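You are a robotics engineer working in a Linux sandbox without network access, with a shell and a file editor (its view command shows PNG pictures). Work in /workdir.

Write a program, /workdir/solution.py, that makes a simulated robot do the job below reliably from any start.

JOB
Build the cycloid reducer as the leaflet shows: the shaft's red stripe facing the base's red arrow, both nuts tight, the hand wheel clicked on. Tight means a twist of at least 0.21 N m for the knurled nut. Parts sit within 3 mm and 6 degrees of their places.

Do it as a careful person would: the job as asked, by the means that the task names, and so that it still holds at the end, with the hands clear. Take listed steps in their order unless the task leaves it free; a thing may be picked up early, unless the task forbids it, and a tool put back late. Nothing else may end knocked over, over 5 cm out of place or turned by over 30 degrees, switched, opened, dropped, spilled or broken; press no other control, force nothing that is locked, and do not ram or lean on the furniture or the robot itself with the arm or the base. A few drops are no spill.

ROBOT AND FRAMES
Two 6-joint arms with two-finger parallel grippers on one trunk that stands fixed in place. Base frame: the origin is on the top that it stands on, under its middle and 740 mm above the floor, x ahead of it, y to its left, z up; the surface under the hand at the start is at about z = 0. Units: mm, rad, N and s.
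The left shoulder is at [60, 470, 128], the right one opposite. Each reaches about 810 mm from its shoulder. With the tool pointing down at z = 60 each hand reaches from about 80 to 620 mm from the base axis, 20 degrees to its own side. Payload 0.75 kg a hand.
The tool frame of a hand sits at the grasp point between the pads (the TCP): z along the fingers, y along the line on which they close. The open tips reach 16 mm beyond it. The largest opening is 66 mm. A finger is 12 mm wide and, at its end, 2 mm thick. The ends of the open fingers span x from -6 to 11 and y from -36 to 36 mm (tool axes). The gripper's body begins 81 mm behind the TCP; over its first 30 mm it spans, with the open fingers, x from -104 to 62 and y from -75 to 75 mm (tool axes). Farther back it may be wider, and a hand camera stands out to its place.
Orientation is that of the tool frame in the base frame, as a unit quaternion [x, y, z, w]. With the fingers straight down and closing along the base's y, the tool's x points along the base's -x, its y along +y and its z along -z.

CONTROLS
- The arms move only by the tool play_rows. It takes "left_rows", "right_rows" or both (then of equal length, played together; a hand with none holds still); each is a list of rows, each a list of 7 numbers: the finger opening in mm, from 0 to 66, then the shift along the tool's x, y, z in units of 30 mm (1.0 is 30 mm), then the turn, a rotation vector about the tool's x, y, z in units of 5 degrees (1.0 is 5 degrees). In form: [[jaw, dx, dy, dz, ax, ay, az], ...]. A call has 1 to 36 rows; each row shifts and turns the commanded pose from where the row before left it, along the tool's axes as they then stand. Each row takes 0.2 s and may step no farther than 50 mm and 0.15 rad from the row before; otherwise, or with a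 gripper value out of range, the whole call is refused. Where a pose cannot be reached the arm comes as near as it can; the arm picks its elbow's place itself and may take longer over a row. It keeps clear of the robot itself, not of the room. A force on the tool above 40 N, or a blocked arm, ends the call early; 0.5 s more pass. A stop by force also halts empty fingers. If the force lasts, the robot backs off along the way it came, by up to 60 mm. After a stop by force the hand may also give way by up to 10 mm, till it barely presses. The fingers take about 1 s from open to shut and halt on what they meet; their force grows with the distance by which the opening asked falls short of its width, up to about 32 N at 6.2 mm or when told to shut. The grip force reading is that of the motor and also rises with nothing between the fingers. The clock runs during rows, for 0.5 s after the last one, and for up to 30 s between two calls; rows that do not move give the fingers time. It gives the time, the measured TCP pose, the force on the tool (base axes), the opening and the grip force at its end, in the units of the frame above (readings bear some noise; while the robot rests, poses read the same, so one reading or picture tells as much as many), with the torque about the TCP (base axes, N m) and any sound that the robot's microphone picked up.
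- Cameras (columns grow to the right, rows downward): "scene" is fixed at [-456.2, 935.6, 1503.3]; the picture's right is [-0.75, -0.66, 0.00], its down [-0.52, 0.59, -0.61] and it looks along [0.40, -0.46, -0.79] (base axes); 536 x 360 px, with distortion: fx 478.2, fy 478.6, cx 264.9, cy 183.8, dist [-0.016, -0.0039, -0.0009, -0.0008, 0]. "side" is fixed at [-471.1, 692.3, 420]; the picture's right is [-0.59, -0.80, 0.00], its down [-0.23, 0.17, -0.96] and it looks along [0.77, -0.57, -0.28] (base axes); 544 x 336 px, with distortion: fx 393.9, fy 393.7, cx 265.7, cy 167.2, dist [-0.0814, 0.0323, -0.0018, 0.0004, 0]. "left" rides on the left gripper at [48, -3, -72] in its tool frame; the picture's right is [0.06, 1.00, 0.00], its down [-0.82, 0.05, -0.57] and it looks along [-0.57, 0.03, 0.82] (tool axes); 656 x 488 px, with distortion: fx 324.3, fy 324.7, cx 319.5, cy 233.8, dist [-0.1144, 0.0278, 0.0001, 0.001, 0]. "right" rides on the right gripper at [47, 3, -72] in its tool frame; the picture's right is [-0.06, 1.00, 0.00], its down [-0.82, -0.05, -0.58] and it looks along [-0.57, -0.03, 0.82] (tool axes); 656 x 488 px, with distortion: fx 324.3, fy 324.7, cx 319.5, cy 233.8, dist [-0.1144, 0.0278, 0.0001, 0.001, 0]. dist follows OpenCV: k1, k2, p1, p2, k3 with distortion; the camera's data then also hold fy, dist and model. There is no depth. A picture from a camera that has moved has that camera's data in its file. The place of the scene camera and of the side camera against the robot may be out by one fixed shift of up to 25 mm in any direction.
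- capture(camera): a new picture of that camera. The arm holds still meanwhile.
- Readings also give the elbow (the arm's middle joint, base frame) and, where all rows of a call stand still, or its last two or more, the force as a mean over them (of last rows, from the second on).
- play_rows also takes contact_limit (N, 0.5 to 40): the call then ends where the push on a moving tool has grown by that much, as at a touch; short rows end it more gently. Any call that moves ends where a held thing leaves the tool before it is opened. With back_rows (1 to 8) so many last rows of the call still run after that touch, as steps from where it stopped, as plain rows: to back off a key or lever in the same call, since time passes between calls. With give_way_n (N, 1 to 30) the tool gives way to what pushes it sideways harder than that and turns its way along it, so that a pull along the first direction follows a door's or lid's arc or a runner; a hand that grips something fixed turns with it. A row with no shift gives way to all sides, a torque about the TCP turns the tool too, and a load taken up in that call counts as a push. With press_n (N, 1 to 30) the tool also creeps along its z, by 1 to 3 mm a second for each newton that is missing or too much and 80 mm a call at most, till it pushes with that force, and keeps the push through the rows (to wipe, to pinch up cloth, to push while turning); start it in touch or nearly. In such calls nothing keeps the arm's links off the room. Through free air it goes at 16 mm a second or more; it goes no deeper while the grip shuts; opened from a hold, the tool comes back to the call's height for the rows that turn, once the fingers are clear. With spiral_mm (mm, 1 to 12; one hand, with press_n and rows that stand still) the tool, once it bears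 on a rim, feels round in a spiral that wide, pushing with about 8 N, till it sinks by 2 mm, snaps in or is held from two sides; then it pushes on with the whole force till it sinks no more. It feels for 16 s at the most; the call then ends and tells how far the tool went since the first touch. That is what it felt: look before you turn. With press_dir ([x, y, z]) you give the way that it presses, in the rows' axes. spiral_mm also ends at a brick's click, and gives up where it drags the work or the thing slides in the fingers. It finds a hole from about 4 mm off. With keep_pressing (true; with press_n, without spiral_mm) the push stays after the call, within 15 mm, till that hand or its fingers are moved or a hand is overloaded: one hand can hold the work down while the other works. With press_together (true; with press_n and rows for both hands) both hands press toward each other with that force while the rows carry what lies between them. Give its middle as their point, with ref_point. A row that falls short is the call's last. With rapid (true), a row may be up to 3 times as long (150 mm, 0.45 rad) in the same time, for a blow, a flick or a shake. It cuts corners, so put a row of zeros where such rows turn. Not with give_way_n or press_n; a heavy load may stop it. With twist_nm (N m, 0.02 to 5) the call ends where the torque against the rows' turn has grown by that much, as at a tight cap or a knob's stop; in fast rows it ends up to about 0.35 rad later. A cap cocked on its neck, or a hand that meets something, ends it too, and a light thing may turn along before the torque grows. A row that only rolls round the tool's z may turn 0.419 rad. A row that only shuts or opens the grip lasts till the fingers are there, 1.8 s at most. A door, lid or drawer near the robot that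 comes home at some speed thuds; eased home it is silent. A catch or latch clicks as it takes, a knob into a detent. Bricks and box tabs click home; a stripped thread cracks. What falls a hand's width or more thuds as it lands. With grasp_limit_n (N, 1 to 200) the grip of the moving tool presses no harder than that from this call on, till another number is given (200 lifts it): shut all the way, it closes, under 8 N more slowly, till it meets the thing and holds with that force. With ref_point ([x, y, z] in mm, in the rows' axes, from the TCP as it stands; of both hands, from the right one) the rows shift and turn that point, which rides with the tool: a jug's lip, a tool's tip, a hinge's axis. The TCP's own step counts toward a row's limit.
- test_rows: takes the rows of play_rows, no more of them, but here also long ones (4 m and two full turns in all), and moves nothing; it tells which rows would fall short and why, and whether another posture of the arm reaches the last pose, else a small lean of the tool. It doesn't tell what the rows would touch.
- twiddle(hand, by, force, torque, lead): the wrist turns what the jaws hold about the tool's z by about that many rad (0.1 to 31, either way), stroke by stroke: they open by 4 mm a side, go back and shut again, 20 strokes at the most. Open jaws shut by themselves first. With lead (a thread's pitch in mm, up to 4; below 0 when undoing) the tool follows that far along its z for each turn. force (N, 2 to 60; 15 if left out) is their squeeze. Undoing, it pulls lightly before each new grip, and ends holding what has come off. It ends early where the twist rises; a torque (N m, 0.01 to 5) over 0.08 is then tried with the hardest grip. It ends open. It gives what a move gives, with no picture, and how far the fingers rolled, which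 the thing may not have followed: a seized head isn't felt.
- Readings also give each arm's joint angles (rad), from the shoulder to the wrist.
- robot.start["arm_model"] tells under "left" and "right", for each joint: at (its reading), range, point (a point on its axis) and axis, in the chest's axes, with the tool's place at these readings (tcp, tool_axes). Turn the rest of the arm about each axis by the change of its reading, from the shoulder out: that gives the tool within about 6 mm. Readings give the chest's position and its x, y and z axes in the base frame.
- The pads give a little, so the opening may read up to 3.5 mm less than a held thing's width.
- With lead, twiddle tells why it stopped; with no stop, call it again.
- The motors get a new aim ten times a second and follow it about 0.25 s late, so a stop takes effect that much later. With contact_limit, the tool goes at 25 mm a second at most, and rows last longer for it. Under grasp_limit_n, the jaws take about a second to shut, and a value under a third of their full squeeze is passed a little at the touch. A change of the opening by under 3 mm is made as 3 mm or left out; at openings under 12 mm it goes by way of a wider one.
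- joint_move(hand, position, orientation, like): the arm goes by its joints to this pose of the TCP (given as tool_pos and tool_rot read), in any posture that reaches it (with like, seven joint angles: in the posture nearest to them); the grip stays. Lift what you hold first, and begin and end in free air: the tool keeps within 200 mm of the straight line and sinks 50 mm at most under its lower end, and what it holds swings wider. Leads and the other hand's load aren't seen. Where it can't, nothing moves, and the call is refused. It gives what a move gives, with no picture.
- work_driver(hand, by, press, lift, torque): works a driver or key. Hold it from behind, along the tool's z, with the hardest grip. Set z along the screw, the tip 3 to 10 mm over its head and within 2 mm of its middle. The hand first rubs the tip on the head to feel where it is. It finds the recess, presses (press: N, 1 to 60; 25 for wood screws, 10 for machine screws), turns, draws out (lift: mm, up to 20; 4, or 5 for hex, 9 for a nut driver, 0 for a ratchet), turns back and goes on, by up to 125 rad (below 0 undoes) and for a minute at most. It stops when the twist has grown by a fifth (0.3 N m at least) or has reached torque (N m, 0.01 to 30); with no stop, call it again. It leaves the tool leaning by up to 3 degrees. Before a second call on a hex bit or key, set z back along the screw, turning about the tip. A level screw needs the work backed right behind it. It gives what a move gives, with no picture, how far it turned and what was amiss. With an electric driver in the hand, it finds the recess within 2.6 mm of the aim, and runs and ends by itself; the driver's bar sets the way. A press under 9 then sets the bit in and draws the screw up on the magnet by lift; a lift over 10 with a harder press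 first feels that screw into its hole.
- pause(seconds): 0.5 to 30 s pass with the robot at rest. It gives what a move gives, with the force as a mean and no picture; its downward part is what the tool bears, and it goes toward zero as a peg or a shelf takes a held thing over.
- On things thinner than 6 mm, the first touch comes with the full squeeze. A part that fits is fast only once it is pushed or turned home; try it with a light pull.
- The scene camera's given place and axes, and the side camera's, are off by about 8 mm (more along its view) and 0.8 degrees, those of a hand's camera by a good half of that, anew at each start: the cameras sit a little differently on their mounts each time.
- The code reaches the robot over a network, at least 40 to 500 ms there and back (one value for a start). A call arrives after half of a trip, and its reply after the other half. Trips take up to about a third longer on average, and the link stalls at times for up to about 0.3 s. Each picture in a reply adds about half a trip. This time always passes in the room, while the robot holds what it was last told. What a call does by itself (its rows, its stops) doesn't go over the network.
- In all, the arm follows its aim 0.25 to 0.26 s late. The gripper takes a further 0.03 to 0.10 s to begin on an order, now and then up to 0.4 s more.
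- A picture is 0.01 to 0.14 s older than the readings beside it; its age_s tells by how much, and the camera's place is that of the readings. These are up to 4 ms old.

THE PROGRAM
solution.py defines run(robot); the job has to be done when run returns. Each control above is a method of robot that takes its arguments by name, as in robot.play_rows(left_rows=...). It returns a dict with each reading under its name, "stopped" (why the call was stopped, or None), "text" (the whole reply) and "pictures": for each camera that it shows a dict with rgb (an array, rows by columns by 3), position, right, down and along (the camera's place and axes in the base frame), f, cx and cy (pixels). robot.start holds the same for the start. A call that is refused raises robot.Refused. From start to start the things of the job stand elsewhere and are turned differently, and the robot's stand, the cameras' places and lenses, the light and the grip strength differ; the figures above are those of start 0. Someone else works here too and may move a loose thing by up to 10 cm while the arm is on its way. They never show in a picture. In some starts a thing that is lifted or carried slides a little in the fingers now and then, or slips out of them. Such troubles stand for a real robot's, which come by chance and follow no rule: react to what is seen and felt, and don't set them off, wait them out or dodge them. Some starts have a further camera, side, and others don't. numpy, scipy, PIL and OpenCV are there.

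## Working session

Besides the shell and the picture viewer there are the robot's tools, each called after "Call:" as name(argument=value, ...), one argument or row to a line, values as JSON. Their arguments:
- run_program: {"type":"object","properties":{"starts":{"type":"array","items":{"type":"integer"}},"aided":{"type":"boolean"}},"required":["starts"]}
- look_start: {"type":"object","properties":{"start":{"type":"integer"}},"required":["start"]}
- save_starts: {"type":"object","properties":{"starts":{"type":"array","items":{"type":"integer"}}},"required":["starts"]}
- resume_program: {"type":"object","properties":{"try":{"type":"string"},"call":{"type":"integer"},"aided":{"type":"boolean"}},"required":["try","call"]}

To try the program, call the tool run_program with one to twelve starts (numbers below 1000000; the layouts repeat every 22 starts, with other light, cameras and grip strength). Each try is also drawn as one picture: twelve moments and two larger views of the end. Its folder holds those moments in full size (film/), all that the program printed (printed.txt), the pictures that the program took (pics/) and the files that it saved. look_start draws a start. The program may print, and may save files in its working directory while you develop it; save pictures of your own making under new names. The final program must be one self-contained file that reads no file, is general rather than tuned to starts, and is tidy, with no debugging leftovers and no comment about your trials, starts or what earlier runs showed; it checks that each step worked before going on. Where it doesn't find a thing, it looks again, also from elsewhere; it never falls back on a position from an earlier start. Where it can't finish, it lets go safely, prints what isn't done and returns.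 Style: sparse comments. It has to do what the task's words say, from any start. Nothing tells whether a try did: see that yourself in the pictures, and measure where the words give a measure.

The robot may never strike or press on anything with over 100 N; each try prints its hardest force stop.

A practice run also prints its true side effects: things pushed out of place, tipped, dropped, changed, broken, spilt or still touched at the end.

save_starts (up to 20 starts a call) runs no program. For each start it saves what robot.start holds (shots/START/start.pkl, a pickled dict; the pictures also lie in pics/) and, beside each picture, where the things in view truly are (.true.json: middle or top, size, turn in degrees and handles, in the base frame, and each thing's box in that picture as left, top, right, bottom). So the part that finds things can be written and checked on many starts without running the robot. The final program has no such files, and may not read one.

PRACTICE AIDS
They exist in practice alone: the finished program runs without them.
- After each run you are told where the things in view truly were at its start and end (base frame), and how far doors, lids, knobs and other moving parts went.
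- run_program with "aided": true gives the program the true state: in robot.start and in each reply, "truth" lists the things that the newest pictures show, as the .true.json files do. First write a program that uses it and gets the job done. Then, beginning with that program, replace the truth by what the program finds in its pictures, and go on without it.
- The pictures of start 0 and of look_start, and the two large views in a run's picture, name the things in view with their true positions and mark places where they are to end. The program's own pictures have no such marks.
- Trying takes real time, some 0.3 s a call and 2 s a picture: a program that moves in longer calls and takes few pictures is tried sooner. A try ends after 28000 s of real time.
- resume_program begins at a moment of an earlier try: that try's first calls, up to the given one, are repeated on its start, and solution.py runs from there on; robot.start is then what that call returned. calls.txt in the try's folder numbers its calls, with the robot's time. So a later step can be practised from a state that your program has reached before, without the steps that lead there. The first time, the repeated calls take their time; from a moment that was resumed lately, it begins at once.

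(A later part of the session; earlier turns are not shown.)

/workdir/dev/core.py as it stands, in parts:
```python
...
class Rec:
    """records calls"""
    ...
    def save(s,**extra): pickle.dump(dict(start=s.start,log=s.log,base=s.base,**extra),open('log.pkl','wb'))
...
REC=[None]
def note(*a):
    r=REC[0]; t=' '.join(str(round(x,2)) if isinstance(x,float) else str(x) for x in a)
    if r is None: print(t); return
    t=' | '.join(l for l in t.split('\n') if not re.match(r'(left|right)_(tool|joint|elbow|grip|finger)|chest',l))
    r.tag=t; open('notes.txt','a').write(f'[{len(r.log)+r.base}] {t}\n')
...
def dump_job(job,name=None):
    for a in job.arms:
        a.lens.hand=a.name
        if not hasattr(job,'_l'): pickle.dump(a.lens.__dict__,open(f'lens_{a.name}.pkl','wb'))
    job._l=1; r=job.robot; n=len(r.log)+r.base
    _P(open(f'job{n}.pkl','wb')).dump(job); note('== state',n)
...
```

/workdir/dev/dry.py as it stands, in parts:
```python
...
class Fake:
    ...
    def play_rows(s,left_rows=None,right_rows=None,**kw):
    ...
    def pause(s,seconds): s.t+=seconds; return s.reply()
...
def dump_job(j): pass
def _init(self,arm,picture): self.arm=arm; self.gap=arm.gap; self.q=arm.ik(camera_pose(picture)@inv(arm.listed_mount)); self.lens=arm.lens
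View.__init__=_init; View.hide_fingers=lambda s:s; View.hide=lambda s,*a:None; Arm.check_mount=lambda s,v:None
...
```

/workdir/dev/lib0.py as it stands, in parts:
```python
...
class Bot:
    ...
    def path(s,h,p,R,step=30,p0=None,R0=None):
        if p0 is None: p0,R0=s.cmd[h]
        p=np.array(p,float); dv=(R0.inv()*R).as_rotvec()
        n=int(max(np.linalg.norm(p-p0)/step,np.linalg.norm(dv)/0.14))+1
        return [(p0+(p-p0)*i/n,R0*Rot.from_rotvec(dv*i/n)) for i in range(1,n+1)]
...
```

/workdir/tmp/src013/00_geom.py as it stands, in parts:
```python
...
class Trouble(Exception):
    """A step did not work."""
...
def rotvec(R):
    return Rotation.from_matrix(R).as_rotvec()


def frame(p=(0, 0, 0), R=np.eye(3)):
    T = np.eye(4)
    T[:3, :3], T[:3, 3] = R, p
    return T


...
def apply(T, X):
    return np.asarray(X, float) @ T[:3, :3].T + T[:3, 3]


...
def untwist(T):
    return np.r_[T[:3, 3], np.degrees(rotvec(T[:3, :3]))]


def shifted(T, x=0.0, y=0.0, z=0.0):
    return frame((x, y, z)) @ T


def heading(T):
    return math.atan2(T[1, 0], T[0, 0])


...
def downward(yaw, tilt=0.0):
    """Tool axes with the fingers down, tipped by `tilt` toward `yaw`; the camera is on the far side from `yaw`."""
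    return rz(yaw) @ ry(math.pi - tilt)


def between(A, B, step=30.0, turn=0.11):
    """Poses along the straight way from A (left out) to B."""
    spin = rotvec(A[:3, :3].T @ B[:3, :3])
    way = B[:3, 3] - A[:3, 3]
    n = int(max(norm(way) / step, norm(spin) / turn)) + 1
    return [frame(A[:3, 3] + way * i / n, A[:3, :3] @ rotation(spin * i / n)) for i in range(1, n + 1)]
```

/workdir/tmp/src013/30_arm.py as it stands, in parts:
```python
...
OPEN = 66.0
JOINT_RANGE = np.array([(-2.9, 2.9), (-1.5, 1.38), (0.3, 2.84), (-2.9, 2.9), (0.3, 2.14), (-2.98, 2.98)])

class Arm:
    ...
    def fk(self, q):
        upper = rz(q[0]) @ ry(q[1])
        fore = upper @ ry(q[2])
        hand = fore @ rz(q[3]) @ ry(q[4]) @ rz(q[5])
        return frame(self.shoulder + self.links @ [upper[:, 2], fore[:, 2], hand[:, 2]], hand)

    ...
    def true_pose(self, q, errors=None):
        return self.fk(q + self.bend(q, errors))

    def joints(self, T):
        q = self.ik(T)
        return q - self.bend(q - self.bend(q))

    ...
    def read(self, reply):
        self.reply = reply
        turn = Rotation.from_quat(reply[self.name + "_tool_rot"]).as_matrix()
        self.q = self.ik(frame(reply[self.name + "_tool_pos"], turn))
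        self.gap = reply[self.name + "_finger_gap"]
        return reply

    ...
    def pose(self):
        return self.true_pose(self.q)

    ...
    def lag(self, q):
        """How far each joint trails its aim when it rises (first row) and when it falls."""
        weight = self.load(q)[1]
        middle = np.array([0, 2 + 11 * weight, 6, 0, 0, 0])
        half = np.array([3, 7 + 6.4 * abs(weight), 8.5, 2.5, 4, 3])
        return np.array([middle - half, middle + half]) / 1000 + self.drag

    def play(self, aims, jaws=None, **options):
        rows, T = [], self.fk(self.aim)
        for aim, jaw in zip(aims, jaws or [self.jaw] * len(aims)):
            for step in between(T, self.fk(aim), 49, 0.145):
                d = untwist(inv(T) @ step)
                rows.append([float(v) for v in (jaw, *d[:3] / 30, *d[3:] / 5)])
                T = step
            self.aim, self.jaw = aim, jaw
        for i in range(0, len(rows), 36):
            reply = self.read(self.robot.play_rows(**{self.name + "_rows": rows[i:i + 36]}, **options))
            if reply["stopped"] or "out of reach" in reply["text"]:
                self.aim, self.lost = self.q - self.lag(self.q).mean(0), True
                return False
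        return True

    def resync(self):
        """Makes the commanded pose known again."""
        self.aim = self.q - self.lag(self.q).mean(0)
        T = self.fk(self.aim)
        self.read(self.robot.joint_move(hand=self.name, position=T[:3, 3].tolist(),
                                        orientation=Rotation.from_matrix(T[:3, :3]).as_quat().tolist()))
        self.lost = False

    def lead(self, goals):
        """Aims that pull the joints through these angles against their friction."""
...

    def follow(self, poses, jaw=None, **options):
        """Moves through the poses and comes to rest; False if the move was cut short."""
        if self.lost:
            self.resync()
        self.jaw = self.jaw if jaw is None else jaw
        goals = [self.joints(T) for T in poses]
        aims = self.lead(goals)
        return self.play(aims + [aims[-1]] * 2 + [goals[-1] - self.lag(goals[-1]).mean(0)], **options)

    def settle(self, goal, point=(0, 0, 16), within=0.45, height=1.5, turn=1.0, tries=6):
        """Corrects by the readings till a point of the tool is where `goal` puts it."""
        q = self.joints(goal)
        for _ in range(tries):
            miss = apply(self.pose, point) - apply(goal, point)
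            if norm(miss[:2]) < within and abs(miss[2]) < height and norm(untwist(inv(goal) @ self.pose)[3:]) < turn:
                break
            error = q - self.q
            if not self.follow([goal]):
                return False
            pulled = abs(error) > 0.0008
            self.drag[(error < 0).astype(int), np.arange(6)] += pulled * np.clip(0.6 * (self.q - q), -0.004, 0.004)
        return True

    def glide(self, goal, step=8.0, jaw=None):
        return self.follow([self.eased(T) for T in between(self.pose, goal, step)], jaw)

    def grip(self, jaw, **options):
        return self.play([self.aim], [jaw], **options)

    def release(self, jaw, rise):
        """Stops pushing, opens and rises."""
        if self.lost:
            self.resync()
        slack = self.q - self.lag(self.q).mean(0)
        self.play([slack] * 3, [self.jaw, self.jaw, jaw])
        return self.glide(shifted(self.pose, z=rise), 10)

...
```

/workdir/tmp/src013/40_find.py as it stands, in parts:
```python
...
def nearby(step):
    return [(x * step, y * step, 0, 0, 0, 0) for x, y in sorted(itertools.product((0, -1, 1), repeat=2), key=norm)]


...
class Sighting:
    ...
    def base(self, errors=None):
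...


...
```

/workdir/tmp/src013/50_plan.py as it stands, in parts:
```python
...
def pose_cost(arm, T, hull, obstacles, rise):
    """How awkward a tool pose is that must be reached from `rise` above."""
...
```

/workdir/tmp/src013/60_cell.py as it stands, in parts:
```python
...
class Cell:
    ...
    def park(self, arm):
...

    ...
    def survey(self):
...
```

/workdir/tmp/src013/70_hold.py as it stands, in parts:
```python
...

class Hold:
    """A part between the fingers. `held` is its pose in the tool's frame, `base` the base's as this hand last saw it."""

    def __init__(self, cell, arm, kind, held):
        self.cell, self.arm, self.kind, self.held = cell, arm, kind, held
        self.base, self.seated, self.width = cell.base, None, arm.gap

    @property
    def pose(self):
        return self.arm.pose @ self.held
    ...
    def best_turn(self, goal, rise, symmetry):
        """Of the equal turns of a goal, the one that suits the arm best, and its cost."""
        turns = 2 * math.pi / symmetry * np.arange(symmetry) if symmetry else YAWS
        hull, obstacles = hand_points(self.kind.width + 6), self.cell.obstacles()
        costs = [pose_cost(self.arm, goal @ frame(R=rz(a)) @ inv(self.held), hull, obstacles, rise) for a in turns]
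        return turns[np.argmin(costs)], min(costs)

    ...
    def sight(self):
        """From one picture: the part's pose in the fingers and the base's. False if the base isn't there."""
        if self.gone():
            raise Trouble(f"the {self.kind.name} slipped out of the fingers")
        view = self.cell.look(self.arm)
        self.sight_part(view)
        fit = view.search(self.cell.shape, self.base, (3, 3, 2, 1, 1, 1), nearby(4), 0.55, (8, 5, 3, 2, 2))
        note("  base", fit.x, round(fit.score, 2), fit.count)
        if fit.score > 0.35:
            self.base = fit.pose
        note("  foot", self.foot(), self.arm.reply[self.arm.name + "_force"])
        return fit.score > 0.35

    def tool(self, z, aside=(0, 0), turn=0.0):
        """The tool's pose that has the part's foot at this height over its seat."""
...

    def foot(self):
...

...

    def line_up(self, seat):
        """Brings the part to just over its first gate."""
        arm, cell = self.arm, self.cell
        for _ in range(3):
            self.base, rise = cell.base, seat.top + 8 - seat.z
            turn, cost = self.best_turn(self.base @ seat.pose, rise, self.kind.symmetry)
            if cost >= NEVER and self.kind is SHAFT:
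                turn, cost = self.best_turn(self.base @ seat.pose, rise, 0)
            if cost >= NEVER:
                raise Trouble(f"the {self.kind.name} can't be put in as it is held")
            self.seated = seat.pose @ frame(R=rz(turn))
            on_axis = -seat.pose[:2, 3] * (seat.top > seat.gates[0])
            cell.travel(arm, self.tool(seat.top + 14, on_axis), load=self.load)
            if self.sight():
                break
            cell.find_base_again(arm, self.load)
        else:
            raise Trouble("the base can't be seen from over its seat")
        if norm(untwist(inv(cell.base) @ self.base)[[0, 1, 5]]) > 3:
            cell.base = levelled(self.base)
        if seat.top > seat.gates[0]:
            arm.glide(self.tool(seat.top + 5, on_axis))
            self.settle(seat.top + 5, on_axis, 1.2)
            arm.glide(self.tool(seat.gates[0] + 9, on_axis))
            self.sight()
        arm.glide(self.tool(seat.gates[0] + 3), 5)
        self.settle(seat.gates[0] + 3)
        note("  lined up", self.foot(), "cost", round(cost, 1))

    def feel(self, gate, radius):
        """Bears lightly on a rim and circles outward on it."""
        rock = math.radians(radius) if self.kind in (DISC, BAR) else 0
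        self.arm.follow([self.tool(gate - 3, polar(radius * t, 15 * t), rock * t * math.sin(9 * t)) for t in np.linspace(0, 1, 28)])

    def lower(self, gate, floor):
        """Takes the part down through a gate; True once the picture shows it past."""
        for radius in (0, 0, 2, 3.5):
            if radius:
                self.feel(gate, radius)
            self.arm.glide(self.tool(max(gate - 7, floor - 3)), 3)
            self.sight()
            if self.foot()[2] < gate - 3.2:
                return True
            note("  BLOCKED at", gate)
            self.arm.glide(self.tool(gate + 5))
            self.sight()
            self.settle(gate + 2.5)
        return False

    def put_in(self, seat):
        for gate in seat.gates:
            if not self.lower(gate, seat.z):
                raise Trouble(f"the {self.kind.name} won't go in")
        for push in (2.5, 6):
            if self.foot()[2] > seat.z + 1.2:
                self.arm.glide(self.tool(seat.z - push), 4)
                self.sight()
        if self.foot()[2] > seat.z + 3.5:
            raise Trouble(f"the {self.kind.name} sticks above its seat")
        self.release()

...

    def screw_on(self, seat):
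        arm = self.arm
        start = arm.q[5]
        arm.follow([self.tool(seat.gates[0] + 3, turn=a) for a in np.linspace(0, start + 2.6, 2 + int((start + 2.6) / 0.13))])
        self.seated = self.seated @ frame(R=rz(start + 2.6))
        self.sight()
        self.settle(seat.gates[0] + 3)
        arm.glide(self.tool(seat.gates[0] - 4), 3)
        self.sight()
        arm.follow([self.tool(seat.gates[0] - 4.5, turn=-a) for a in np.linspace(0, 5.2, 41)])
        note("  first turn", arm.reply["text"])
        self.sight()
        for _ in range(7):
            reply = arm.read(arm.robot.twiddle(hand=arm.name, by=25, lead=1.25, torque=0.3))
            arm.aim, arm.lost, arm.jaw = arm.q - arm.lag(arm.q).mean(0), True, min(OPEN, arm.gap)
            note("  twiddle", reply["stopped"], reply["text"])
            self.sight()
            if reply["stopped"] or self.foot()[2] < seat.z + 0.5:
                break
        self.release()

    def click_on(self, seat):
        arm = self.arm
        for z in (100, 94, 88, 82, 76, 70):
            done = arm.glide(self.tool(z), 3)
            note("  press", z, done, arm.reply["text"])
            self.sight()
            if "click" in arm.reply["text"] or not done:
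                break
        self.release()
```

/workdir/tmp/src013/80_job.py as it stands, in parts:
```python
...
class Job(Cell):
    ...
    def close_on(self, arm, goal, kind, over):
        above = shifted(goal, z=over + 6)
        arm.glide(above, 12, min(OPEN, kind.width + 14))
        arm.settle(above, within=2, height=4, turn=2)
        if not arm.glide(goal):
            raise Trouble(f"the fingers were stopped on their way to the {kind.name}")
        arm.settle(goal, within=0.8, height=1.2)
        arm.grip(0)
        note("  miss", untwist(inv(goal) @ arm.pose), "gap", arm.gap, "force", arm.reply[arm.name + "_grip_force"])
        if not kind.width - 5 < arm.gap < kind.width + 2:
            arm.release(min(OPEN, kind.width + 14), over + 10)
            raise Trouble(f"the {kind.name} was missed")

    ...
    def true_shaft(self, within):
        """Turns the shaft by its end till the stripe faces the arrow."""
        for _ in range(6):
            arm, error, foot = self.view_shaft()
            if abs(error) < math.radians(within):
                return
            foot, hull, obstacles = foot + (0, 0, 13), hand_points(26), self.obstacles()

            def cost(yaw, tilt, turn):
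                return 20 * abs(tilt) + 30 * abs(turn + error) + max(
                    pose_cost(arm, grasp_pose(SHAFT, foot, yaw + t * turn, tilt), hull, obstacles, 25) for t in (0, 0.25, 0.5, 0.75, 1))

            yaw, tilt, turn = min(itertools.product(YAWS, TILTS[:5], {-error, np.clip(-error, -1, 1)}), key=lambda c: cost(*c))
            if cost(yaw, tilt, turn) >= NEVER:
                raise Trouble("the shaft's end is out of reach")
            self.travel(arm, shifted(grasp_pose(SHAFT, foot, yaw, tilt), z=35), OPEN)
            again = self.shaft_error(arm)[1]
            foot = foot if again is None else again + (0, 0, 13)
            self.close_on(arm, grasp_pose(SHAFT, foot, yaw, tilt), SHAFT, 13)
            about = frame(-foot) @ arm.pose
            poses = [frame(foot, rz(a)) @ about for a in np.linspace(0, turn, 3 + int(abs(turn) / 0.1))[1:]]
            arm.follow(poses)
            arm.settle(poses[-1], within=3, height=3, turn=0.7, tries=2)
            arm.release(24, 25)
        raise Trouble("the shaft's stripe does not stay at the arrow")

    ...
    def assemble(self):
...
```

```bash
cd /workdir; python - <<'E'
p='src/30_arm.py'; s=open(p).read()
s=s.replace('''JOINT_RANGE = np''','''STICKY = np.array([0, 0, 0.007, 0.004, 0, 0.003])
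JOINT_RANGE = np''')
s=s.replace('''        middle = np.array([0, 2 + 11 * weight, 6, 0, 0, 0])
        half = np.array([3, 7 + 6.4 * abs(weight), 8.5, 2.5, 4, 3])''','''        middle = np.array([0, 13.4 * weight, 5.5, 0, 0, 0])
        half = np.array([3, 7 + 7 * abs(weight), 8, 2.5, 4, 3])''')
a=s.index('    def play(self'); b=s.index('    def resync')
s=s[:a]+'''    def send(self, rows, **options):
        """Plays rows; False if they were cut short, which leaves the commanded pose unknown."""
        for i in range(0, len(rows), 36):
            part = [[float(v) for v in row] for row in rows[i:i + 36]]
            reply = self.read(self.robot.play_rows(**{self.name + "_rows": part}, **options))
            if reply["stopped"] or "out of reach" in reply["text"] or "press_n" in options:
                self.aim, self.lost = self.q - self.lag(self.q).mean(0), True
                return False
        return True

    def play(self, aims, jaws=None, **options):
        rows, T = [], self.fk(self.aim)
        for aim, jaw in zip(aims, jaws or [self.jaw] * len(aims)):
            for step in between(T, self.fk(aim), 49, 0.145):
                d = untwist(inv(T) @ step)
                rows.append([jaw, *d[:3] / 30, *d[3:] / 5])
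                T = step
            self.aim, self.jaw = aim, jaw
        return self.send(rows, **options)

    def roll(self, to, step, jaw, **options):
        """Sets the fingers, then turns the last joint alone."""
        if self.lost:
            self.resync()
        way = to - self.aim[5]
        n = int(abs(way) / step) + 1
        rows = [[jaw, 0, 0, 0, 0, 0, 0]] * (jaw != self.jaw) + [[jaw, 0, 0, 0, 0, 0, math.degrees(way / n) / 5]] * n
        self.aim, self.jaw = np.r_[self.aim[:5], to], jaw
        return self.send(rows, **options)

    def press(self, force, rows=3, **options):
        """Pushes straight down by feel."""
        self.send([[self.jaw, 0, 0, 0, 0, 0, 0]] * rows, press_n=force, press_dir=(-self.pose[2, :3]).tolist(), **options)

'''+s[b:]
a=s.index('    def follow(self'); b=s.index('    def glide')
s=s[:a]+'''    def track(self, goals, jaw=None, **options):
        """Moves through these joint angles and comes to rest; False if the move was cut short."""
        if self.lost:
            self.resync()
        self.jaw = self.jaw if jaw is None else jaw
        aims = self.lead(goals)
        return self.play(aims + [aims[-1]] * 2 + [goals[-1] - self.lag(goals[-1]).mean(0)], **options)

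    def follow(self, poses, jaw=None, **options):
        return self.track([self.joints(T) for T in poses], jaw, **options)

    def swung(self, q, point, z):
        """These joint angles with the shoulder turned so that a point of the tool is at the height z."""
        q = q.copy()
        for _ in range(2):
            at = apply(self.true_pose(q), point)
            q[1] += (at[2] - z) / norm(at[:2] - self.shoulder[:2])
        return q

    def dip(self, point, z):
        """Brings a point of the tool to a height by the shoulder alone; friction keeps the other joints exact."""
        start = apply(self.pose, point)[2]
        return self.track([self.swung(self.q, point, h) for h in np.linspace(start, z, 2 + int(abs(start - z) / 3))[1:]])

    def settle(self, goal, point=(0, 0, 16), within=1.2, above=0.0, height=2.0, yaw=1.0, tries=3):
        """Corrects by the readings till a dip by `above` would put a point of the tool where `goal` has it."""
        target, wanted, fine = apply(goal, point), self.joints(goal), np.eye(6)[[0, 1, 4]]
        for _ in range(tries):
            landed = self.true_pose(self.swung(self.q, point, target[2]))
            high = apply(self.pose, point)[2] - target[2] - above
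            turn = np.degrees(rotvec(landed[:3, :3] @ goal[:3, :3].T))
            note("    settle", apply(landed, point)[:2] - target[:2], high, turn)
            if norm(apply(landed, point) - target) < within and abs(high) < height and norm(turn) < 1 and abs(turn[2]) < yaw:
                break
            q = np.where(abs(wanted - self.q) < STICKY, self.q, wanted)
            at = np.array([apply(self.true_pose(q + d), point) for d in (0, *fine / 1000)])
            q = self.swung(q + np.linalg.solve((at[1:] - at[0]).T, target - at[0]) @ fine / 1000, point, target[2] + above)
            if abs(q[1] - self.q[1]) * norm(target[:2] - self.shoulder[:2]) < height:
                q[1] = self.q[1]
            error = q - self.q
            if not self.track([q]):
                return False
            self.drag[(error < 0).astype(int), np.arange(6)] += (abs(error) > 0.0008) * np.clip(0.5 * (self.q - q), -0.003, 0.003)
            self.drag = np.clip(self.drag, -0.012, 0.012)
        return True

'''+s[b:]
open(p,'w').write(s)

p='src/70_hold.py'; s=open(p).read()
s=s.replace("(3, 3, 2, 1, 1, 1), nearby(4)","(3, 3, 1, 0.5, 0.5, 1), nearby(4)")
a=s.index('    def settle(self'); b=s.index('    def line_up')
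s=s[:a]+'''    def hover(self, gate, aside=(0, 0), within=0.55):
        """Comes to rest a little above a gate, right over it."""
        arm, point, goal = self.arm, self.held[:3, 3], self.tool(gate, aside)
        arm.glide(arm.true_pose(arm.swung(arm.joints(goal), point, apply(goal, point)[2] + HOVER)), 6)
        arm.settle(goal, point, within, HOVER, 3, 0.3 if self.kind in (DISC, BAR) else 1, 5)

'''+s[b:]
a=s.index('        if seat.top > seat.gates[0]:\n            arm.glide'); b=s.index('    def put_in')
s=s[:a]+'''        if seat.top > seat.gates[0]:
            self.hover(seat.top, on_axis, 1.5)
            arm.glide(self.tool(seat.gates[0] + 9, on_axis))
            self.sight()
        note("  lined up", self.foot(), "cost", round(cost, 1))

    def lower(self, gate, floor, ready=False):
        """Takes the part down through a gate; True once the picture shows it past."""
        for attempt in range(6):
            if attempt or not ready:
                self.hover(gate, (SPOIL.pop(0), 0) if SPOIL and self.kind in (BEARING, TUBE) else (0, 0))
            self.arm.dip(self.held[:3, 3], self.base[2, 3] + max(gate - 7, floor - 3))
            self.sight()
            if self.foot()[2] < gate - 3.2:
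                return True
            note("  BLOCKED at", gate)
            if attempt % 2 == 0:
                self.arm.press(8, spiral_mm=4)
                note("  spiral", self.arm.reply["text"])
                self.sight()
                if self.foot()[2] < gate - 3.2:
                    return True
            self.arm.glide(shifted(self.arm.pose, z=HOVER))
            self.sight()
        return False

'''+s[b:]
s=s.replace('''            if not self.lower(gate, seat.z):''','''            if not self.lower(gate, seat.z):''')
s=s.replace('''
class Hold:''','''
HOVER = 5.5
SPOIL = []


class Hold:''')
a=s.index('    def screw_on')
s=s[:a]+'''    def screw_on(self, seat):
        arm = self.arm
        if not self.lower(seat.gates[0], seat.z):
            raise Trouble("the nut won't go onto its stud")
        arm.dip(self.held[:3, 3], self.base[2, 3] + self.foot()[2] - 2)
        for stroke in range(14):
            slow = self.foot()[2] < seat.z + 2.5
            done = arm.roll(2.75, 0.12 if slow else 0.4, 0, twist_nm=0.3)
            note("  stroke", slow, done, arm.q[5], arm.reply["text"])
            self.sight()
            if not done and self.foot()[2] < seat.z + 1.5:
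                note("  pause", arm.read(arm.robot.pause(seconds=1))["text"])
                break
            nut = self.pose
            arm.grip(36)
            arm.roll(-2.75, 0.4, 36)
            tip = frame((*nut[:2, 3], self.base[2, 3] + seat.z + 8))
            goal = tip @ frame(R=downward(heading(arm.pose) + math.pi)) @ frame((0, 0, -16))
            arm.settle(goal, within=1.5, height=2.5, yaw=5, tries=2)
            self.held = inv(arm.pose) @ nut
            self.held[1, 3] = 0
            note("  back", self.held[:3, 3])
        self.release()

    def click_on(self, seat):
        arm = self.arm
        self.hover(seat.gates[0])
        arm.dip(self.held[:3, 3], self.base[2, 3] + seat.gates[0] - 7)
        self.sight()
        for force in (5, 12, 20, 30):
            arm.press(force, 6)
            note("  press", force, arm.reply["text"])
            self.sight()
        arm.resync()
        for z in (92, 95, 98, 90, 86):
            arm.glide(self.tool(z), 3)
            note("  pull", z)
            self.sight()
        self.release()
'''
s=s.replace('''        costs = [pose_cost(self.arm, goal @ frame(R=rz(a)) @ inv(self.held), hull, obstacles, rise) for a in turns]
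''','''        poses = [goal @ frame(R=rz(a)) @ inv(self.held) for a in turns]
        costs = [pose_cost(self.arm, T, hull, obstacles, rise) + 2 * (self.kind is NUT) * self.arm.joints(T)[5] for T in poses]
''')
open(p,'w').write(s)

p='src/80_job.py'; s=open(p).read()
s=s.replace("arm.settle(above, within=2, height=4, turn=2)","arm.settle(above, within=2.5, height=5, tries=2)")
s=s.replace("arm.settle(goal, within=0.8, height=1.2)","arm.settle(goal)")
s=s.replace("arm.settle(poses[-1], within=3, height=3, turn=0.7, tries=2)","arm.settle(poses[-1], within=3, height=3, yaw=0.7, tries=2)")
open(p,'w').write(s)
E
sed -i 's/self.q=arm.ik(camera_pose(picture)@inv(arm.listed_mount))/self.q=arm.q/' dev/dry.py
cat > solution.py <<'E'
import os; os.environ['OMP_NUM_THREADS']=os.environ['OPENBLAS_NUM_THREADS']='1'
import sys; sys.path.insert(0,'/workdir/dev')
from core import *
def run(robot):
    robot=REC[0]=Rec(robot); SPOIL[:]=[3,3,-3]
    try:
        job=Job(robot); job.survey(); dump_job(job)
        job.steps=[s if s[0].kind not in (ROLLER,BUSH,DISC) else [] for s in job.steps]
        job.assemble()
        for arm in job.arms: job.park(arm)
    except Trouble as t: print('TROUBLE',t)
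    finally: robot.save()
E
timeout 300 python dev/dry.py 5; grep -A30 "pick nut" tmp/dry.txt | head -60 | cut -c1-160
```

```text
pick nut left [15.  0.] off [0. 0. 0.] score 0.9
  miss [ 0.   -0.04 -0.    0.01  0.   -0.01] gap 27.1 force 20
  held [0. 0. 0. 0. 0. 0.] 0.9 100
  base [0. 0. 0. 0. 0. 0.] 0.9 100
  foot [  0.01  -0.02 101.99] [0, 0, 0]
  lined up [ 0.01 -0.01 91.  ] cost 4.0
  held [0. 0. 0. 0. 0. 0.] 0.9 100
  base [0. 0. 0. 0. 0. 0.] 0.9 100
  foot [-0.   -0.02 91.  ] [0, 0, 0]
  held [0. 0. 0. 0. 0. 0.] 0.9 100
  base [0. 0. 0. 0. 0. 0.] 0.9 100
  foot [ 0.01 -0.01 84.  ] [0, 0, 0]
  first turn 
  held [0. 0. 0. 0. 0. 0.] 0.9 100
  base [0. 0. 0. 0. 0. 0.] 0.9 100
  foot [ 0.03 -0.01 83.71] [0, 0, 0]
  twiddle tight tight
  held [0. 0. 0. 0. 0. 0.] 0.9 100
  base [0. 0. 0. 0. 0. 0.] 0.9 100
  foot [ 0.03 -0.01 83.71] [0, 0, 0]
relay 4.11085566329759 1000.0 [120.  40.]
pick nut left [345.   0.] off [0. 0. 0.] score 0.9
  miss [-0.01 -0.04 -0.    0.01 -0.   -0.01] gap 27.1 force 20
  held [0. 0. 0. 0. 0. 0.] 0.9 100
  set down [-0.01 -0.   -2.5 ]
pick nut right [90.  0.] off [0. 0. 0.] score 0.9
  miss [-0.   -0.   -0.    0.   -0.    0.04] gap 27.1 force 20
  held [0. 0. 0. 0. 0. 0.] 0.9 100
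  base [0. 0. 0. 0. 0. 0.] 0.9 100
  foot [ -0.  -0. 102.] [0, 0, 0]
  lined up [-0. -0. 91.] cost 4.0
  held [0. 0. 0. 0. 0. 0.] 0.9 100
  base [0. 0. 0. 0. 0. 0.] 0.9 100
  foot [-0.  0. 91.] [0, 0, 0]
  held [0. 0. 0. 0. 0. 0.] 0.9 100
  base [0. 0. 0. 0. 0. 0.] 0.9 100
  foot [-0.  0. 84.] [0, 0, 0]
  first turn 
  held [0. 0. 0. 0. 0. 0.] 0.9 100
  base [0. 0. 0. 0. 0. 0.] 0.9 100
  foot [-0.02  0.01 83.72] [0, 0, 0]
  twiddle tight tight
  held [0. 0. 0. 0. 0. 0.] 0.9 100
  base [0. 0. 0. 0. 0. 0.] 0.9 100
  foot [-0.02  0.01 83.72] [0, 0, 0]
  shaft 0.0 [0. 0. 0. 0. 0. 0.] 0.9 100 base 0.9
pick wheel left [285.   0.] off [0. 0. 0.] score 0.9
  miss [-0.   -0.04 -0.    0.01 -0.   -0.04] gap 37.1 force 20
  held [0. 0. 0. 0. 0. 0.] 0.9 100
  base [0. 0. 0. 0. 0. 0.] 0.9 100
  foot [  0.2   -0.47 118.  ] [0, 0, 0]
  lined up [  0.21  -0.47 107.3 ] cost 1.4
  press 100 True 
  held [0. 0. 0. 0. 0. 0.] 0.9 100
  base [0. 0. 0. 0. 0. 0.] 0.9 100
  foot [  0.21  -0.47 100.22] [0, 0, 0]Traceback (most recent call last):
  File "/workdir/dev/dry.py", line 72, in <module>
    for n in sys.argv[1:]: np.random.seed(0); dry(int(n))
                                              ~~~^^^^^^^^
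  File "/workdir/dev/dry.py", line 65, in dry
    try: job.assemble(); res='ok'
         ~~~~~~~~~~~~^^
  File "/workdir/src/80_job.py", line 186, in assemble
    self.step([seat for seat in step if seat not in self.built])
    ~~~~~~~~~^^^^^^^^^^^^^^^^^^^^^^^^^^^^^^^^^^^^^^^^^^^^^^^^^^^
  File "/workdir/src/80_job.py", line 156, in step
    {NUT: hold.screw_on, WHEEL: hold.click_on}.get(kind, hold.put_in)(seat)
    ~~~~~~~~~~~~~~~~~~~~~~~~~~~~~~~~~~~~~~~~~~~~~~~~~~~~~~~~~~~~~~~~~^^^^^^
  File "/workdir/src/70_hold.py", line 147, in screw_on
    done = arm.roll(2.75, 0.12 if slow else 0.4, 0, twist_nm=0.3)
  File "/workdir/src/30_arm.py", line 144, in roll
    return self.send(rows, **options)
           ~~~~~~~~~^^^^^^^^^^^^^^^^^
  File "/workdir/src/30_arm.py", line 120, in send
    reply = self.read(self.robot.play_rows(**{self.name + "_rows": part}, **options))
                      ~~~~~~~~~~~~~~~~~~~~^^^^^^^^^^^^^^^^^^^^^^^^^^^^^^^^^^^^^^^^^^
  File "/workdir/dev/dry.py", line 23, in play_rows
    assert 0<=r[0]<=66 and norm(r[1:4])*30<=50 and np.radians(norm(r[4:])*5)<=0.15,r
           ^^^^^^^^^^^^^^^^^^^^^^^^^^^^^^^^^^^^^^^^^^^^^^^^^^^^^^^^^^^^^^^^^^^^^^^
AssertionError: [0.0, 0.0, 0.0, 0.0, 0.0, 0.0, 4.409881165630588]
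```

```bash
cd /workdir; sed -i 's/np.radians(norm(r\[4:\])\*5)<=0.15,r/np.radians(norm(r[4:])*5)<=(0.15 if any(r[1:6]) else 0.419),r/' dev/dry.py; timeout 300 python dev/dry.py 5; grep -A40 "pick nut" tmp/dry.txt | grep -v "held\|base" | head -24 | cut -c1-160;  grep -A40 "pick wheel" tmp/dry.txt | grep -v "held\|base" | head -30 | cut -c1-160
```

```text
5 ok calls 450 pics 121 sim 869 cpu 23 relays 1 tilted 5 []
pick nut left [315.   0.] off [0. 0. 0.] score 0.9
    settle [0.09 0.1 ] 0.008520585063571673 [ 0.03 -0.03 -0.01]
    settle [0.09 0.1 ] 0.007675496588790409 [ 0.03 -0.02 -0.01]
  miss [ 0.    0.13 -0.01 -0.04  0.    0.01] gap 27.1 force 20
  foot [  0.17  -0.06 102.34] [0, 0, 0]
  lined up [  0.17  -0.06 102.34] cost -0.3
    settle [0.09 0.03] 0.3236223190684626 [ 0.01 -0.02 -0.  ]
  foot [ 0.62  0.05 81.  ] [0, 0, 0]
  stroke False True 2.7469999999999994 
  foot [ 0.81  0.1  79.01] [0, 0, 0]
    settle [-0.11  0.33] 5.011751977017994 [1.56 0.54 0.  ]
    settle [0. 0.] 0.2935094974513959 [-0.    0.01  0.  ]
  back [-0.03  0.   17.29]
  stroke False True 2.7470000000000008 
  foot [ 0.8   0.11 79.01] [0, 0, 0]
    settle [0.01 0.01] 0.29350949745148114 [-0.    0.01  0.  ]
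  back [-0.02  0.   17.29]
  stroke False True 2.7470000000000008 
  foot [ 0.8   0.1  79.01] [0, 0, 0]
    settle [0.   0.01] 0.29350949745148114 [-0.    0.01  0.  ]
  back [-0.01  0.   17.29]
  stroke False True 2.7470000000000008 
  foot [ 0.79  0.1  79.01] [0, 0, 0]
    settle [-0.    0.02] 0.29350949745148114 [-0.    0.01  0.  ]
pick wheel left [315.  10.] off [0. 0. 0.] score 0.9
    settle [0. 0.] -0.00012625232601237713 [ 0.  0. -0.]
    settle [ 0. -0.] 0.0005030853341700947 [-0. -0. -0.]
  miss [-0. -0. -0.  0. -0. -0.] gap 37.1 force 20
  foot [  0.02  -0.11 118.02] [0, 0, 0]
  lined up [  0.02  -0.11 118.02] cost 2.2
    settle [0.09 0.03] 0.26087457969460104 [ 0.01 -0.02  0.02]
  foot [ 0.35 -0.03 97.01] [0, 0, 0]
  press 5 
  foot [ 0.35 -0.03 97.01] [0, 0, 0]
  press 12 
  foot [ 0.35 -0.03 97.01] [0, 0, 0]
  press 20 
  foot [ 0.35 -0.03 97.01] [0, 0, 0]
  press 30 
  foot [ 0.35 -0.03 97.01] [0, 0, 0]
  pull 92
  foot [ 0.   -0.09 92.23] [0, 0, 0]
  pull 95
  foot [ 0.   -0.09 95.28] [0, 0, 0]
  pull 98
  foot [-0.   -0.09 98.42] [0, 0, 0]
  pull 90
```

```bash
cd /workdir; python - <<'E'
p='src/70_hold.py'; s=open(p).read()
s=s.replace("arm.dip(self.held[:3, 3], self.base[2, 3] + self.foot()[2] - 2)","arm.glide(self.tool(self.foot()[2] - 2))")
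s=s.replace('''        self.sight()
        for force in (5, 12''','''        self.sight()
        arm.glide(self.tool(self.foot()[2]))
        for force in (5, 12''')
open(p,'w').write(s)
E
```

```text
(no output)
```

Call:
run_program(
  starts=[49,61],
)

```text
start 49: the program ran to its end; ended at 924 s after 405 calls; force stops 1, the hardest at 40 N; side effects: none; picture: runs/015_start49/film.png
truly, at the start (base frame, mm): reducer base middle [232.0, -76.0, 44.0], turned 95.0 degrees; ball bearing middle [62.0, 299.0, 9.0], turned -86.0 degrees; cam shaft middle [372.0, 168.0, 44.0], turned -73.0 degrees; brass roller middle [390.0, -224.0, 9.0], turned 174.0 degrees; brass roller middle [281.0, 124.0, 9.0], turned 165.0 degrees; brass roller middle [192.0, -223.0, 9.0], turned -65.0 degrees; brass roller middle [273.0, -383.0, 9.0], turned 149.0 degrees; brass roller middle [419.0, -110.0, 9.0], turned 83.0 degrees; brass roller middle [154.0, -326.0, 9.0], turned -67.0 degrees; brass roller middle [187.0, -415.0, 9.0], turned 51.0 degrees; brass roller middle [273.0, -279.0, 9.0], turned -158.0 degrees; cam bush middle [254.0, 65.0, 12.0], turned -178.0 degrees; lobed disc middle [80.0, 174.0, 12.0], turned -156.0 degrees; spacer tube middle [398.0, -75.0, 24.0], turned -4.0 degrees; spacer tube middle [448.0, 413.0, 24.0], turned -180.0 degrees; bridge bar middle [340.0, -310.0, 17.0], turned -90.0 degrees
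truly, at the end (base frame, mm): reducer base middle [232.0, -76.0, 44.0], turned 95.0 degrees; ball bearing middle [226.0, -77.0, 23.0], turned 162.0 degrees; cam shaft middle [229.0, -76.0, 60.0], turned 97.0 degrees; brass roller middle [390.0, -224.0, 9.0], turned 174.0 degrees; brass roller middle [281.0, 124.0, 9.0], turned 165.0 degrees; brass roller middle [192.0, -223.0, 9.0], turned -65.0 degrees; brass roller middle [273.0, -383.0, 9.0], turned 149.0 degrees; brass roller middle [419.0, -110.0, 9.0], turned 83.0 degrees; brass roller middle [154.0, -326.0, 9.0], turned -67.0 degrees; brass roller middle [187.0, -415.0, 9.0], turned 51.0 degrees; brass roller middle [273.0, -279.0, 9.0], turned -158.0 degrees; cam bush middle [254.0, 65.0, 12.0], turned -178.0 degrees; lobed disc middle [80.0, 174.0, 12.0], turned -156.0 degrees; spacer tube middle [233.0, -156.0, 38.0], turned 20.0 degrees; spacer tube middle [219.0, 3.0, 38.0], turned 125.0 degrees; bridge bar middle [225.0, -76.0, 67.0], turned -85.0 degrees

start 61: the program ran to its end; ended at 629 s after 194 calls; force stops 0; side effects: none; picture: runs/015_start61/film.png
truly, at the start (base frame, mm): reducer base middle [283.0, -124.0, 44.0], turned -95.0 degrees; ball bearing middle [143.0, 24.0, 9.0], turned -121.0 degrees; cam shaft middle [424.0, 265.0, 44.0], turned 114.0 degrees; brass roller middle [86.0, -13.0, 9.0], turned -178.0 degrees; brass roller middle [385.0, -256.0, 9.0], turned -120.0 degrees; brass roller middle [405.0, -133.0, 9.0], turned -41.0 degrees; brass roller middle [409.0, -206.0, 9.0], turned 66.0 degrees; brass roller middle [116.0, -278.0, 9.0], turned 0.0 degrees; brass roller middle [262.0, -502.0, 9.0], turned 69.0 degrees; brass roller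 middle [59.0, -346.0, 9.0], turned 130.0 degrees; brass roller middle [270.0, -465.0, 9.0], turned -148.0 degrees; cam bush middle [512.0, 159.0, 12.0], turned 10.0 degrees; lobed disc middle [309.0, 176.0, 12.0], turned -146.0 degrees; spacer tube middle [144.0, 163.0, 24.0], turned 61.0 degrees; spacer tube middle [98.0, 102.0, 24.0], turned -96.0 degrees; bridge bar middle [340.0, -360.0, 17.0], turned -90.0 degrees
truly, at the end (base frame, mm): reducer base middle [283.0, -124.0, 44.0], turned -95.0 degrees; ball bearing middle [289.0, -125.0, 23.0], turned -134.0 degrees; cam shaft middle [96.0, -50.0, 15.0], turned 168.0 degrees; brass roller middle [85.0, -11.0, 9.0], turned -178.0 degrees; brass roller middle [385.0, -256.0, 9.0], turned -120.0 degrees; brass roller middle [405.0, -133.0, 9.0], turned -41.0 degrees; brass roller middle [409.0, -206.0, 9.0], turned 66.0 degrees; brass roller middle [116.0, -278.0, 9.0], turned 0.0 degrees; brass roller middle [262.0, -502.0, 9.0], turned 69.0 degrees; brass roller middle [59.0, -346.0, 9.0], turned 130.0 degrees; brass roller middle [270.0, -465.0, 9.0], turned -148.0 degrees; cam bush middle [512.0, 159.0, 12.0], turned 10.0 degrees; lobed disc middle [309.0, 176.0, 12.0], turned -146.0 degrees; spacer tube middle [144.0, 163.0, 24.0], turned 61.0 degrees; spacer tube middle [98.0, 102.0, 24.0], turned -96.0 degrees; bridge bar middle [340.0, -360.0, 17.0], turned -90.0 degrees
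TROUBLE no shaft was found
```

```bash
cd /workdir; f(){ sed -E 's/left_(force|mean force|wrist_torque): [^|]*\| //g; s/right joints allow[^|]*//; s/right_//g' ; }; awk -F'[][]' '$2>32' runs/015_start61/notes.txt | grep -v "  base " | cut -c1-330 | head -60
```

```text
[34] pick bearing right [75.  0.] off [0.55 0.94 0.42] score 0.87
[35]     settle [-0.44 -0.08] 1.38 [-0.29 -0.09 -0.02]
[36]     settle [-0.17 -0.54] 1.15 [-0.26 -0.08 -0.06]
[37]   miss [ 0.06  0.04 -1.35  0.13  0.1   0.06] gap 29.1 force 19.8
[39]   held [ 0.08  0.07  0.61 -0.32  0.05  0.  ] 0.89 115
[39]   foot [ 0.47 -1.44 32.86] [3.3, 2.2, -0.3]
[39]   lined up [ 0.47 -1.44 32.86] cost 5.5
[40]     settle [-0.87 -0.12] -0.19 [-0.05  0.1   0.26]
[41]     settle [-0.71 -0.05] 0.01 [-0.07  0.12 -0.15]
[42]     settle [-0.37 -0.11] 0.23 [-0.14 -0.02 -0.05]
[44]   held [ 0.4  -0.05 -0.25 -0.46  3.96  0.  ] 0.92 116
[44]   foot [ 1.93 -0.6  18.84] [1.0, 1.9, 2.5]
[44]   BLOCKED at 19.5
[45]   spiral time_s: 160.5 | left_force: [-0.5, 0.4, -0.4] | left_mean force: [0.13, 0.19, 0.03] | left_wrist_torque: [0.02, -0.01, -0.01] | right_force: [-4.0, -4.6, 19.9] | right_mean force: [0.17, -0.68, 12.64] | right_wrist_torque: [-0.33, 0.24, 0.04] | right joints allow a turn about the tool's z of: [2.967, -2.967] | the 
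[46]   held [-1.23 -0.03  3.79  0.17 -3.52  0.  ] 0.87 111
[46]   foot [-0.01  0.22 14.75] [-4.0, -4.6, 19.9]
[49] == state 49
[52] pick shaft left [300. -30.] off [ 3.79  5.49 -1.55] score 0.41
[53]     settle [0.78 0.2 ] -0.97 [-0.13 -0.    0.15]
[54]     settle [ 1.02 -0.45] -2.03 [-0.11 -0.01 -0.22]
[55]     settle [0.17 0.11] -1.7 [ 0.11 -0.    0.02]
[56]   miss [-0.64  0.25  1.3   0.13  0.42 -0.08] gap 11.2 force 19.8
[59]   held [ 1.49 -0.98 -0.06  0.97  3.59 -3.99] 0.53 68
[59]   foot [-0.64 -0.69 44.47] [-6.5, 13.4, -7.0]
[59]   lined up [-0.64 -0.69 44.47] cost 1.3
[60]     settle [0.17 2.19] -0.98 [ 0.64 -0.01  0.1 ]
[61]     settle [0.32 1.68] -3.08 [ 0.31 -0.09  0.06]
[62]     settle [-0.65  0.35] -2.59 [-0.01  0.06  0.01]
[63]     settle [ 0.4  -1.07] -2.23 [-0.31 -0.08  0.1 ]
[64]     settle [-0.34  1.8 ] -3.33 [0.18 0.18 0.23]
[67]   held [-0.25 -0.04 -0.18  0.06  0.23 -0.98] 0.44 68
[67]   foot [ 0.6   0.9  32.75] [3.5, -8.2, 5.3]
[67]   BLOCKED at 32
[68]   spiral time_s: 229.4 | left_force: [-6.2, 13.8, 11.9] | left_mean force: [0.77, -2.4, 11.27] | left_wrist_torque: [0.5, 0.07, -0.09] | right_force: [1.2, 0.3, 0.5] | right_mean force: [0.57, -0.07, 0.04] | right_wrist_torque: [0.0, -0.02, 0.04] | left joints allow a turn about the tool's z of: [5.76, -0.175] | the left to
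[69]   held [-0.12 -0.15  0.25  0.14 -1.64 -3.08] 0.49 68
[69]   foot [-0.61  0.88 28.97] [-6.2, 13.8, 11.9]
[72]   held [-0.3   0.    0.12  0.22  0.34 -1.26] 0.46 69
[72]   foot [-0.31  0.65 32.9 ] [3.5, -5.7, -0.4]
[73]     settle [-1.01  0.27] -2.39 [ 0.12  0.04 -0.03]
[74]     settle [0.74 0.76] -0.61 [ 0.28  0.1  -0.  ]
[75]     settle [0.34 0.61] -1.27 [0.13 0.01 0.08]
[76]     settle [-1.16 -2.01] -0.7 [-0.23 -0.15 -0.16]
[77]     settle [-0.72  1.04] -1.85 [ 0.15  0.2  -0.13]
[80]   held [ 0.21 -0.14  0.01 -0.4  -0.59 -0.49] 0.51 67
[80]   foot [-2.25 -0.36 29.1 ] [1.2, -2.5, 0.2]
[80]   BLOCKED at 32
[82]   held [-0.23  0.12  0.2   0.29  0.66  0.11] 0.51 69
[82]   foot [-2.51 -1.53 31.56] [3.9, -8.2, -1.3]
[83]     settle [-0.08  0.52] -3.53 [0.29 0.05 0.07]
[84]     settle [-0.44  0.14] -5.32 [-0.02 -0.02  0.03]
[85]     settle [-0.85  0.35] 0.35 [ 0.06  0.03 -0.02]
[86]     settle [-0.36  0.63] 0.84 [ 0.1   0.05 -0.02]
[87]     settle [ 0.52 -0.52] -0.17 [-0.33 -0.14  0.15]
[90]   held [-0.04  0.2   0.01  0.42  0.12  0.34] 0.51 70
[90]   foot [ 1.21 -0.86 29.23] [4.0, -6.8, 1.5]
[90]   BLOCKED at 32
[91]   spiral time_s: 283.8 | left_force: [-2.7, 1.9, 12.2] | left_mean force: [1.5, -3.15, 10.87] | left_wrist_torque: [0.12, -0.04, -0.04] | right_force: [0.1, 0.2, -0.8] | right_mean force: [0.1, -0.01, -0.02] | right_wrist_torque: [0.01, 0.01, -0.03] | left joints allow a turn about the tool's z of: [5.934, 0.0] | the left t
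[92]   held [-0.37  0.32 15.3   0.07 -7.18  2.07] 0.49 67
[92]   foot [-1.07 -1.47 39.6 ] [-2.7, 1.9, 12.2]
[95]   held [-0.02  0.05  0.09  0.12  0.07  0.34] 0.52 67
```

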